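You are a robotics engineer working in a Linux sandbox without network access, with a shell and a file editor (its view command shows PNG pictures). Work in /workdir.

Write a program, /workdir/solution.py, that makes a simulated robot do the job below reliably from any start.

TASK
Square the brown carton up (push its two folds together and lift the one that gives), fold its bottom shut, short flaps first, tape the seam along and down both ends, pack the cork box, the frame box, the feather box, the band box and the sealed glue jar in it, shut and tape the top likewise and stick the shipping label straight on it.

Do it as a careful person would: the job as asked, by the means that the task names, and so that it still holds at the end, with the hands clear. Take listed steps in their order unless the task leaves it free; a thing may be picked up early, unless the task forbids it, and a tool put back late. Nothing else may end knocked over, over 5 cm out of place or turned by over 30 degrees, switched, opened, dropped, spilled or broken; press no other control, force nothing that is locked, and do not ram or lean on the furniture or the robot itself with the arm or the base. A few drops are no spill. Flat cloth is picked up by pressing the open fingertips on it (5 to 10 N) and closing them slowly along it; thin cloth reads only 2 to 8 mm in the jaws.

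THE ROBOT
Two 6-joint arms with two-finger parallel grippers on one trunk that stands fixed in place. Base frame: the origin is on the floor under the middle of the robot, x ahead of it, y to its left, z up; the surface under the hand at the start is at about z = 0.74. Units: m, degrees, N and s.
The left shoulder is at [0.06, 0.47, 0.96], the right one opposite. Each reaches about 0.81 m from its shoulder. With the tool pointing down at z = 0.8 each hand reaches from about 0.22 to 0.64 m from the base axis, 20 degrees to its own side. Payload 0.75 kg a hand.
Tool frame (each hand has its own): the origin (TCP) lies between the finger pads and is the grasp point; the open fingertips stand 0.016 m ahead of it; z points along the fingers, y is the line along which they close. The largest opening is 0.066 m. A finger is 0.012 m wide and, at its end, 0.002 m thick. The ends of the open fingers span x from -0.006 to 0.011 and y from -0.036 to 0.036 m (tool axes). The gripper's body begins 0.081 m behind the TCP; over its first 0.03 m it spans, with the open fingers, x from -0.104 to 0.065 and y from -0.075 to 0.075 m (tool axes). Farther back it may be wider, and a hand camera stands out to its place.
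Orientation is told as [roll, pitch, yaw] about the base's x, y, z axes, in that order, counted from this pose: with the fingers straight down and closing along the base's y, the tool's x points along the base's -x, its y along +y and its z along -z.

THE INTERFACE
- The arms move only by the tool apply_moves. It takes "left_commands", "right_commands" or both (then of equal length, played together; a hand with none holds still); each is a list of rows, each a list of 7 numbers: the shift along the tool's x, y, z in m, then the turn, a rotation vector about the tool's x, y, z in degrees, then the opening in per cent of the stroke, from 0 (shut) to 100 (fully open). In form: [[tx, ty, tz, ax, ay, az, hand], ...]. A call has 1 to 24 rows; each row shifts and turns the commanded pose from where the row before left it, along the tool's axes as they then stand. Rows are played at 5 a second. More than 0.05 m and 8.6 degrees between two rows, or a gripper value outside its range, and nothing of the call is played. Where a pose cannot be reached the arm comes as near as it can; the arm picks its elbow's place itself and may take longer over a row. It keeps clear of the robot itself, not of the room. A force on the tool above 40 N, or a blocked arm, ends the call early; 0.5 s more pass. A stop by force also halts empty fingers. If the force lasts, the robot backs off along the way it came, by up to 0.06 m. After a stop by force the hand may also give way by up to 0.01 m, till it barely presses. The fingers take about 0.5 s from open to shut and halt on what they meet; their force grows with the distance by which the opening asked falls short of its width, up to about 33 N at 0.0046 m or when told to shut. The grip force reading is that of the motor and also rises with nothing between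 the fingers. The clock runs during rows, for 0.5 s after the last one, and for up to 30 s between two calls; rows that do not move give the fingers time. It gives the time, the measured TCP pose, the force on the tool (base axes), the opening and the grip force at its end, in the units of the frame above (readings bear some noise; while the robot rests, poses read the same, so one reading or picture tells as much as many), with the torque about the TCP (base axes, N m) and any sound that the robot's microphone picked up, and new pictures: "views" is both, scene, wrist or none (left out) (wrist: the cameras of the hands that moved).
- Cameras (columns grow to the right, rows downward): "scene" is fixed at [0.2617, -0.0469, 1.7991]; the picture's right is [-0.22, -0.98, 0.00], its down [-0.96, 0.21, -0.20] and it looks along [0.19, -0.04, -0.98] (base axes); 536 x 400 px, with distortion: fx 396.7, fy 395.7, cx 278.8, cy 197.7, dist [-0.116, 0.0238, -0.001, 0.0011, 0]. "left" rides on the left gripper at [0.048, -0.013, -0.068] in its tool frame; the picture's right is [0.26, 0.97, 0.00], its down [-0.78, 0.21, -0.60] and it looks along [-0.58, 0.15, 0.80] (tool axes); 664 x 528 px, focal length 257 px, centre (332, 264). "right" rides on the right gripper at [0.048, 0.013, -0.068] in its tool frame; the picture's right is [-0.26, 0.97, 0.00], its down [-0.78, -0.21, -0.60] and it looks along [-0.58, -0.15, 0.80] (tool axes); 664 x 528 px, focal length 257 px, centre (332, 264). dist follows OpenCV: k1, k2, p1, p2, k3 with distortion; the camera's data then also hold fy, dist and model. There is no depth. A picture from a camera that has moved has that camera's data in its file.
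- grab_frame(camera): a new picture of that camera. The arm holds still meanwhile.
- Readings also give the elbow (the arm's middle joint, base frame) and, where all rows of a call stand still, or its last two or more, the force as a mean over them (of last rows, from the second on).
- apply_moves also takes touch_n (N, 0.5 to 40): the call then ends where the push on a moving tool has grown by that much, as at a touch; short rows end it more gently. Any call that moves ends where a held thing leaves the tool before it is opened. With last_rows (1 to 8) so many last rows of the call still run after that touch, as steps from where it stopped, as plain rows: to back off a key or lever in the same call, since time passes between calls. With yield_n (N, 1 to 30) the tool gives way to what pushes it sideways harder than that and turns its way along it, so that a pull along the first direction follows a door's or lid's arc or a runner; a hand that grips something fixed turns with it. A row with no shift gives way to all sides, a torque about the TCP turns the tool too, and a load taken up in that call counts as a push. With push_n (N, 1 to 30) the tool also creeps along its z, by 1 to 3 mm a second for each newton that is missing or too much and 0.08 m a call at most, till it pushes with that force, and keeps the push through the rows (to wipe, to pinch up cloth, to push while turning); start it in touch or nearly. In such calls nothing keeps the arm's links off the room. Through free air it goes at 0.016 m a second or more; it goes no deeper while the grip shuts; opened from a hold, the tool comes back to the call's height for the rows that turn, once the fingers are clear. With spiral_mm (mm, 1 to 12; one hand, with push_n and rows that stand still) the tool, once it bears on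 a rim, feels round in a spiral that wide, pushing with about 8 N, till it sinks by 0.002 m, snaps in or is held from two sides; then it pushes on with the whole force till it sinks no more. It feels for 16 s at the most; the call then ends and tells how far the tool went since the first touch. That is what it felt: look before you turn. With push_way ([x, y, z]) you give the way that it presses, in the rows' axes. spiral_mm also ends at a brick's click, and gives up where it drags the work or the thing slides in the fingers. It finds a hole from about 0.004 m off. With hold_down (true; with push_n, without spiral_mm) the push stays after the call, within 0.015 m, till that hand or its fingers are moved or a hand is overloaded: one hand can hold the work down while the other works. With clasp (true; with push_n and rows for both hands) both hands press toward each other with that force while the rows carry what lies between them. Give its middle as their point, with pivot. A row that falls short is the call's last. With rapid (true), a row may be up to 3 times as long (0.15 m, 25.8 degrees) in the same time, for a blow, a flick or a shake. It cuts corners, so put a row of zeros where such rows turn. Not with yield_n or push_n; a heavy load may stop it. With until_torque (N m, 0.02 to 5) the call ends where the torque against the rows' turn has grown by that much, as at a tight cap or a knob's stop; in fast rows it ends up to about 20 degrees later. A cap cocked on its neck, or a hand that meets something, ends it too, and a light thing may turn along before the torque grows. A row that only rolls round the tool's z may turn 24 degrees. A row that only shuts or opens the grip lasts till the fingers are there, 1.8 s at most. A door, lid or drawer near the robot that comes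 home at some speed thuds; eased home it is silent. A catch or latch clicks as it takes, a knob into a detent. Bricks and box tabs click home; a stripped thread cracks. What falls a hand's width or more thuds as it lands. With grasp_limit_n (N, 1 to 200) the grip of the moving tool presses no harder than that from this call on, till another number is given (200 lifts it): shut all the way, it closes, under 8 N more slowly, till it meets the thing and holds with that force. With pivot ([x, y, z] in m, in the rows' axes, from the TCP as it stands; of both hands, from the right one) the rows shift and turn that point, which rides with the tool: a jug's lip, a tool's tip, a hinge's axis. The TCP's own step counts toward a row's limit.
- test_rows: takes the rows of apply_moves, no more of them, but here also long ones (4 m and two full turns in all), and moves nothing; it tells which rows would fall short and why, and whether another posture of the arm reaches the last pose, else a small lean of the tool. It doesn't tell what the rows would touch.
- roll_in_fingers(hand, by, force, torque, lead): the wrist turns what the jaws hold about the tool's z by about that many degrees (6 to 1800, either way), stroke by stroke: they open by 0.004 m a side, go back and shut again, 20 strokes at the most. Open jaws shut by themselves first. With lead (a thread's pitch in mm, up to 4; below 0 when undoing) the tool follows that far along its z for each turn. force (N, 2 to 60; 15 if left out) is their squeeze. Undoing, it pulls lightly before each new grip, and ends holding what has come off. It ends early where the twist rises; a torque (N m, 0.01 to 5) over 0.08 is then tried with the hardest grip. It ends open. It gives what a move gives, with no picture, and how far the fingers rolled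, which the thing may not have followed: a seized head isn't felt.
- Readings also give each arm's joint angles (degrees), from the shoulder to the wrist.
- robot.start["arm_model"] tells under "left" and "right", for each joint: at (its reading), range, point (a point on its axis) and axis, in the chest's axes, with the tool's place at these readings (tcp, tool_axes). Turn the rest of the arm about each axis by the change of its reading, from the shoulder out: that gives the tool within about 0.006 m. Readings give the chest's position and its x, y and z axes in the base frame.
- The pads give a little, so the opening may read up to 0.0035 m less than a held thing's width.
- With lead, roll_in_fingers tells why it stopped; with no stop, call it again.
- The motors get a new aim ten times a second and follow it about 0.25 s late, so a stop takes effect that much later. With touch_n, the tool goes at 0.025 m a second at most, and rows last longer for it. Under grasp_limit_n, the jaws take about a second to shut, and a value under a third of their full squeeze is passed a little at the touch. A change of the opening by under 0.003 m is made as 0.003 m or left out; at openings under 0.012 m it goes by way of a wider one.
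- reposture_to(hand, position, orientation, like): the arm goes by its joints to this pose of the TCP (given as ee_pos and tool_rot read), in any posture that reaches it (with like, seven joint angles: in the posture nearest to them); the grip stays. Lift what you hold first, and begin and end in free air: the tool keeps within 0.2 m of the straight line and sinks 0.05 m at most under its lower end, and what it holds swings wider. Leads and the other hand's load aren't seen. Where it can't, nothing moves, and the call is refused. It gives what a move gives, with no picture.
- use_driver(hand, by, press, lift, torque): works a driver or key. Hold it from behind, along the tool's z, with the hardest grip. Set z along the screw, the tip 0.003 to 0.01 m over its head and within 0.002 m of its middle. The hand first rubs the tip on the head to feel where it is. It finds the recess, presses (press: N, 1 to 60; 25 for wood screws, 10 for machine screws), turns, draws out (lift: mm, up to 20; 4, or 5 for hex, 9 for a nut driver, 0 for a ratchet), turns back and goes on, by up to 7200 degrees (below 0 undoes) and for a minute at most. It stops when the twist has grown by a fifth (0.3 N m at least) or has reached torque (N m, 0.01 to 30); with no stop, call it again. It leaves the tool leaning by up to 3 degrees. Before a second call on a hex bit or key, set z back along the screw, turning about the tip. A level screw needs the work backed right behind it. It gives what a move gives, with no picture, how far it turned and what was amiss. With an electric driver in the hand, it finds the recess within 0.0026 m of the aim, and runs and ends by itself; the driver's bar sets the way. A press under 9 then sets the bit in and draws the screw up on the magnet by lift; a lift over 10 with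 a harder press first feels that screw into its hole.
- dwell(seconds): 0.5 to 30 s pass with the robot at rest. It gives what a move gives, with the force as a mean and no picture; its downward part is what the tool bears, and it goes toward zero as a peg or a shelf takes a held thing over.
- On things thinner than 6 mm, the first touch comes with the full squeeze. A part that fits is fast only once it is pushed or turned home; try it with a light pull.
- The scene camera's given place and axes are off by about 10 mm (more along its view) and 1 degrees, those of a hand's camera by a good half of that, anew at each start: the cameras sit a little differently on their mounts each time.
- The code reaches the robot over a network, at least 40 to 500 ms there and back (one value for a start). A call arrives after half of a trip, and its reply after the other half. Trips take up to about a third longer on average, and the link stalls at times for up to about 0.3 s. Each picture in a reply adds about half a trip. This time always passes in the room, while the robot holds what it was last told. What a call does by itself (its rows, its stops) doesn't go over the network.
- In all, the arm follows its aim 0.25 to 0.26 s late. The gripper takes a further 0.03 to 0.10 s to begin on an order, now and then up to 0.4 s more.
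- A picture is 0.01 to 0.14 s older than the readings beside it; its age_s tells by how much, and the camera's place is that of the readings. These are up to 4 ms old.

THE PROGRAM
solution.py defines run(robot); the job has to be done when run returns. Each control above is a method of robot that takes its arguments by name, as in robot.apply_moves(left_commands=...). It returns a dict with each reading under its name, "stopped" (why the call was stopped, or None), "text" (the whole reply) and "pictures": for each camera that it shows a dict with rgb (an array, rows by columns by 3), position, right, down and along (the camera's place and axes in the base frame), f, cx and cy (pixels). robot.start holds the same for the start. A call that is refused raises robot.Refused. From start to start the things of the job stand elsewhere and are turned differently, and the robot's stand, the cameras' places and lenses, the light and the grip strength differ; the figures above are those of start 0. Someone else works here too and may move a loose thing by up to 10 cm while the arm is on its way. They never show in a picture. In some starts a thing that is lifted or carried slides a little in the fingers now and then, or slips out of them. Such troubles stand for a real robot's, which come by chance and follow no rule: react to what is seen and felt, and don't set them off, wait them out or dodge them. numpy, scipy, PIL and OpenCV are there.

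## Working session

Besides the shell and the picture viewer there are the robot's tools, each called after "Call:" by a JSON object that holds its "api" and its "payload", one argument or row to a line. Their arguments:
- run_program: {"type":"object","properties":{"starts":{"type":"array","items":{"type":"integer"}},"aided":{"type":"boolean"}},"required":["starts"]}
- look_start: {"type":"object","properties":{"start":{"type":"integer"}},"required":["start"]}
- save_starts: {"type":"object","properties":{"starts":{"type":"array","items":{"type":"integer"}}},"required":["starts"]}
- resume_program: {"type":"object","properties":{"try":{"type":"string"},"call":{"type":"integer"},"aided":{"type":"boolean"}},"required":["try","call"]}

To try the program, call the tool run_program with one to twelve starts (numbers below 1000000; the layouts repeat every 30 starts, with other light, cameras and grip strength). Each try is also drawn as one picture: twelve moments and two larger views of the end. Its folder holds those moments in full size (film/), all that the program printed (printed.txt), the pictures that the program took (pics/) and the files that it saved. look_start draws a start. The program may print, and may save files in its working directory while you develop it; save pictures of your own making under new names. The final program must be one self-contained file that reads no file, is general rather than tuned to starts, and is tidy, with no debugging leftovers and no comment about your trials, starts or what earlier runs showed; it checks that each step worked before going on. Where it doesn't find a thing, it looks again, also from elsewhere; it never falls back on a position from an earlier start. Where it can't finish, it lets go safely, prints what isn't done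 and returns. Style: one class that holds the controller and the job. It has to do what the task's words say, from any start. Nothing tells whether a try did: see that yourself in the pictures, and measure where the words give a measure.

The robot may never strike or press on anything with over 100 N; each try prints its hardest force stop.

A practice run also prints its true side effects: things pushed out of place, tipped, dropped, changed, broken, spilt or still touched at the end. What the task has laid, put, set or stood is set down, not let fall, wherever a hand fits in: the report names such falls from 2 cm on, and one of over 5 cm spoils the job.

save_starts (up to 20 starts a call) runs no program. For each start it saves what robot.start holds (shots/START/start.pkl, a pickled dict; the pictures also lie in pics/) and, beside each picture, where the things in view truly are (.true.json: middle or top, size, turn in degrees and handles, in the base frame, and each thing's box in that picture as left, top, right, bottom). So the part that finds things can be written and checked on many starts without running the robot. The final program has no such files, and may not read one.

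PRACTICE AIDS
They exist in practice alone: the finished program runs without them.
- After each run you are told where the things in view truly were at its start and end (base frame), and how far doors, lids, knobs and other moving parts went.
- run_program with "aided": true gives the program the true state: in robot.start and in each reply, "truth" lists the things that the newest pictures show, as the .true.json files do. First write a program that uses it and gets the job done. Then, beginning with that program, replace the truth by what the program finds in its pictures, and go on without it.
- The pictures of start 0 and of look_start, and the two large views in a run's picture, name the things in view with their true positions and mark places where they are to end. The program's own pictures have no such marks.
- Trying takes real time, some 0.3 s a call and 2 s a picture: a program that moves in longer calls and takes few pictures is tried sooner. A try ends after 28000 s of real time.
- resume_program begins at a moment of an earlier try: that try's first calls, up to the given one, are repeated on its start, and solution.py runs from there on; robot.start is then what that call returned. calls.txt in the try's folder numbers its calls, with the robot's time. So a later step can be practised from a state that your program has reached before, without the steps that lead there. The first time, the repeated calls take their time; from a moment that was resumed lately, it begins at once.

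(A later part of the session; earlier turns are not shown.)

View /workdir/tmp/a.png

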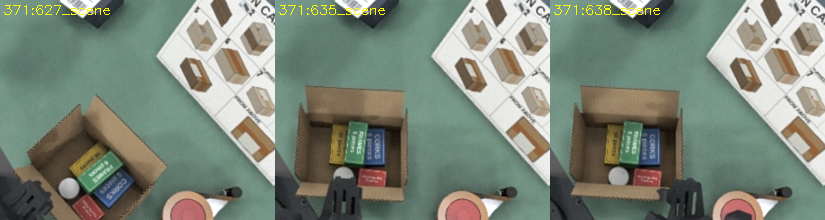

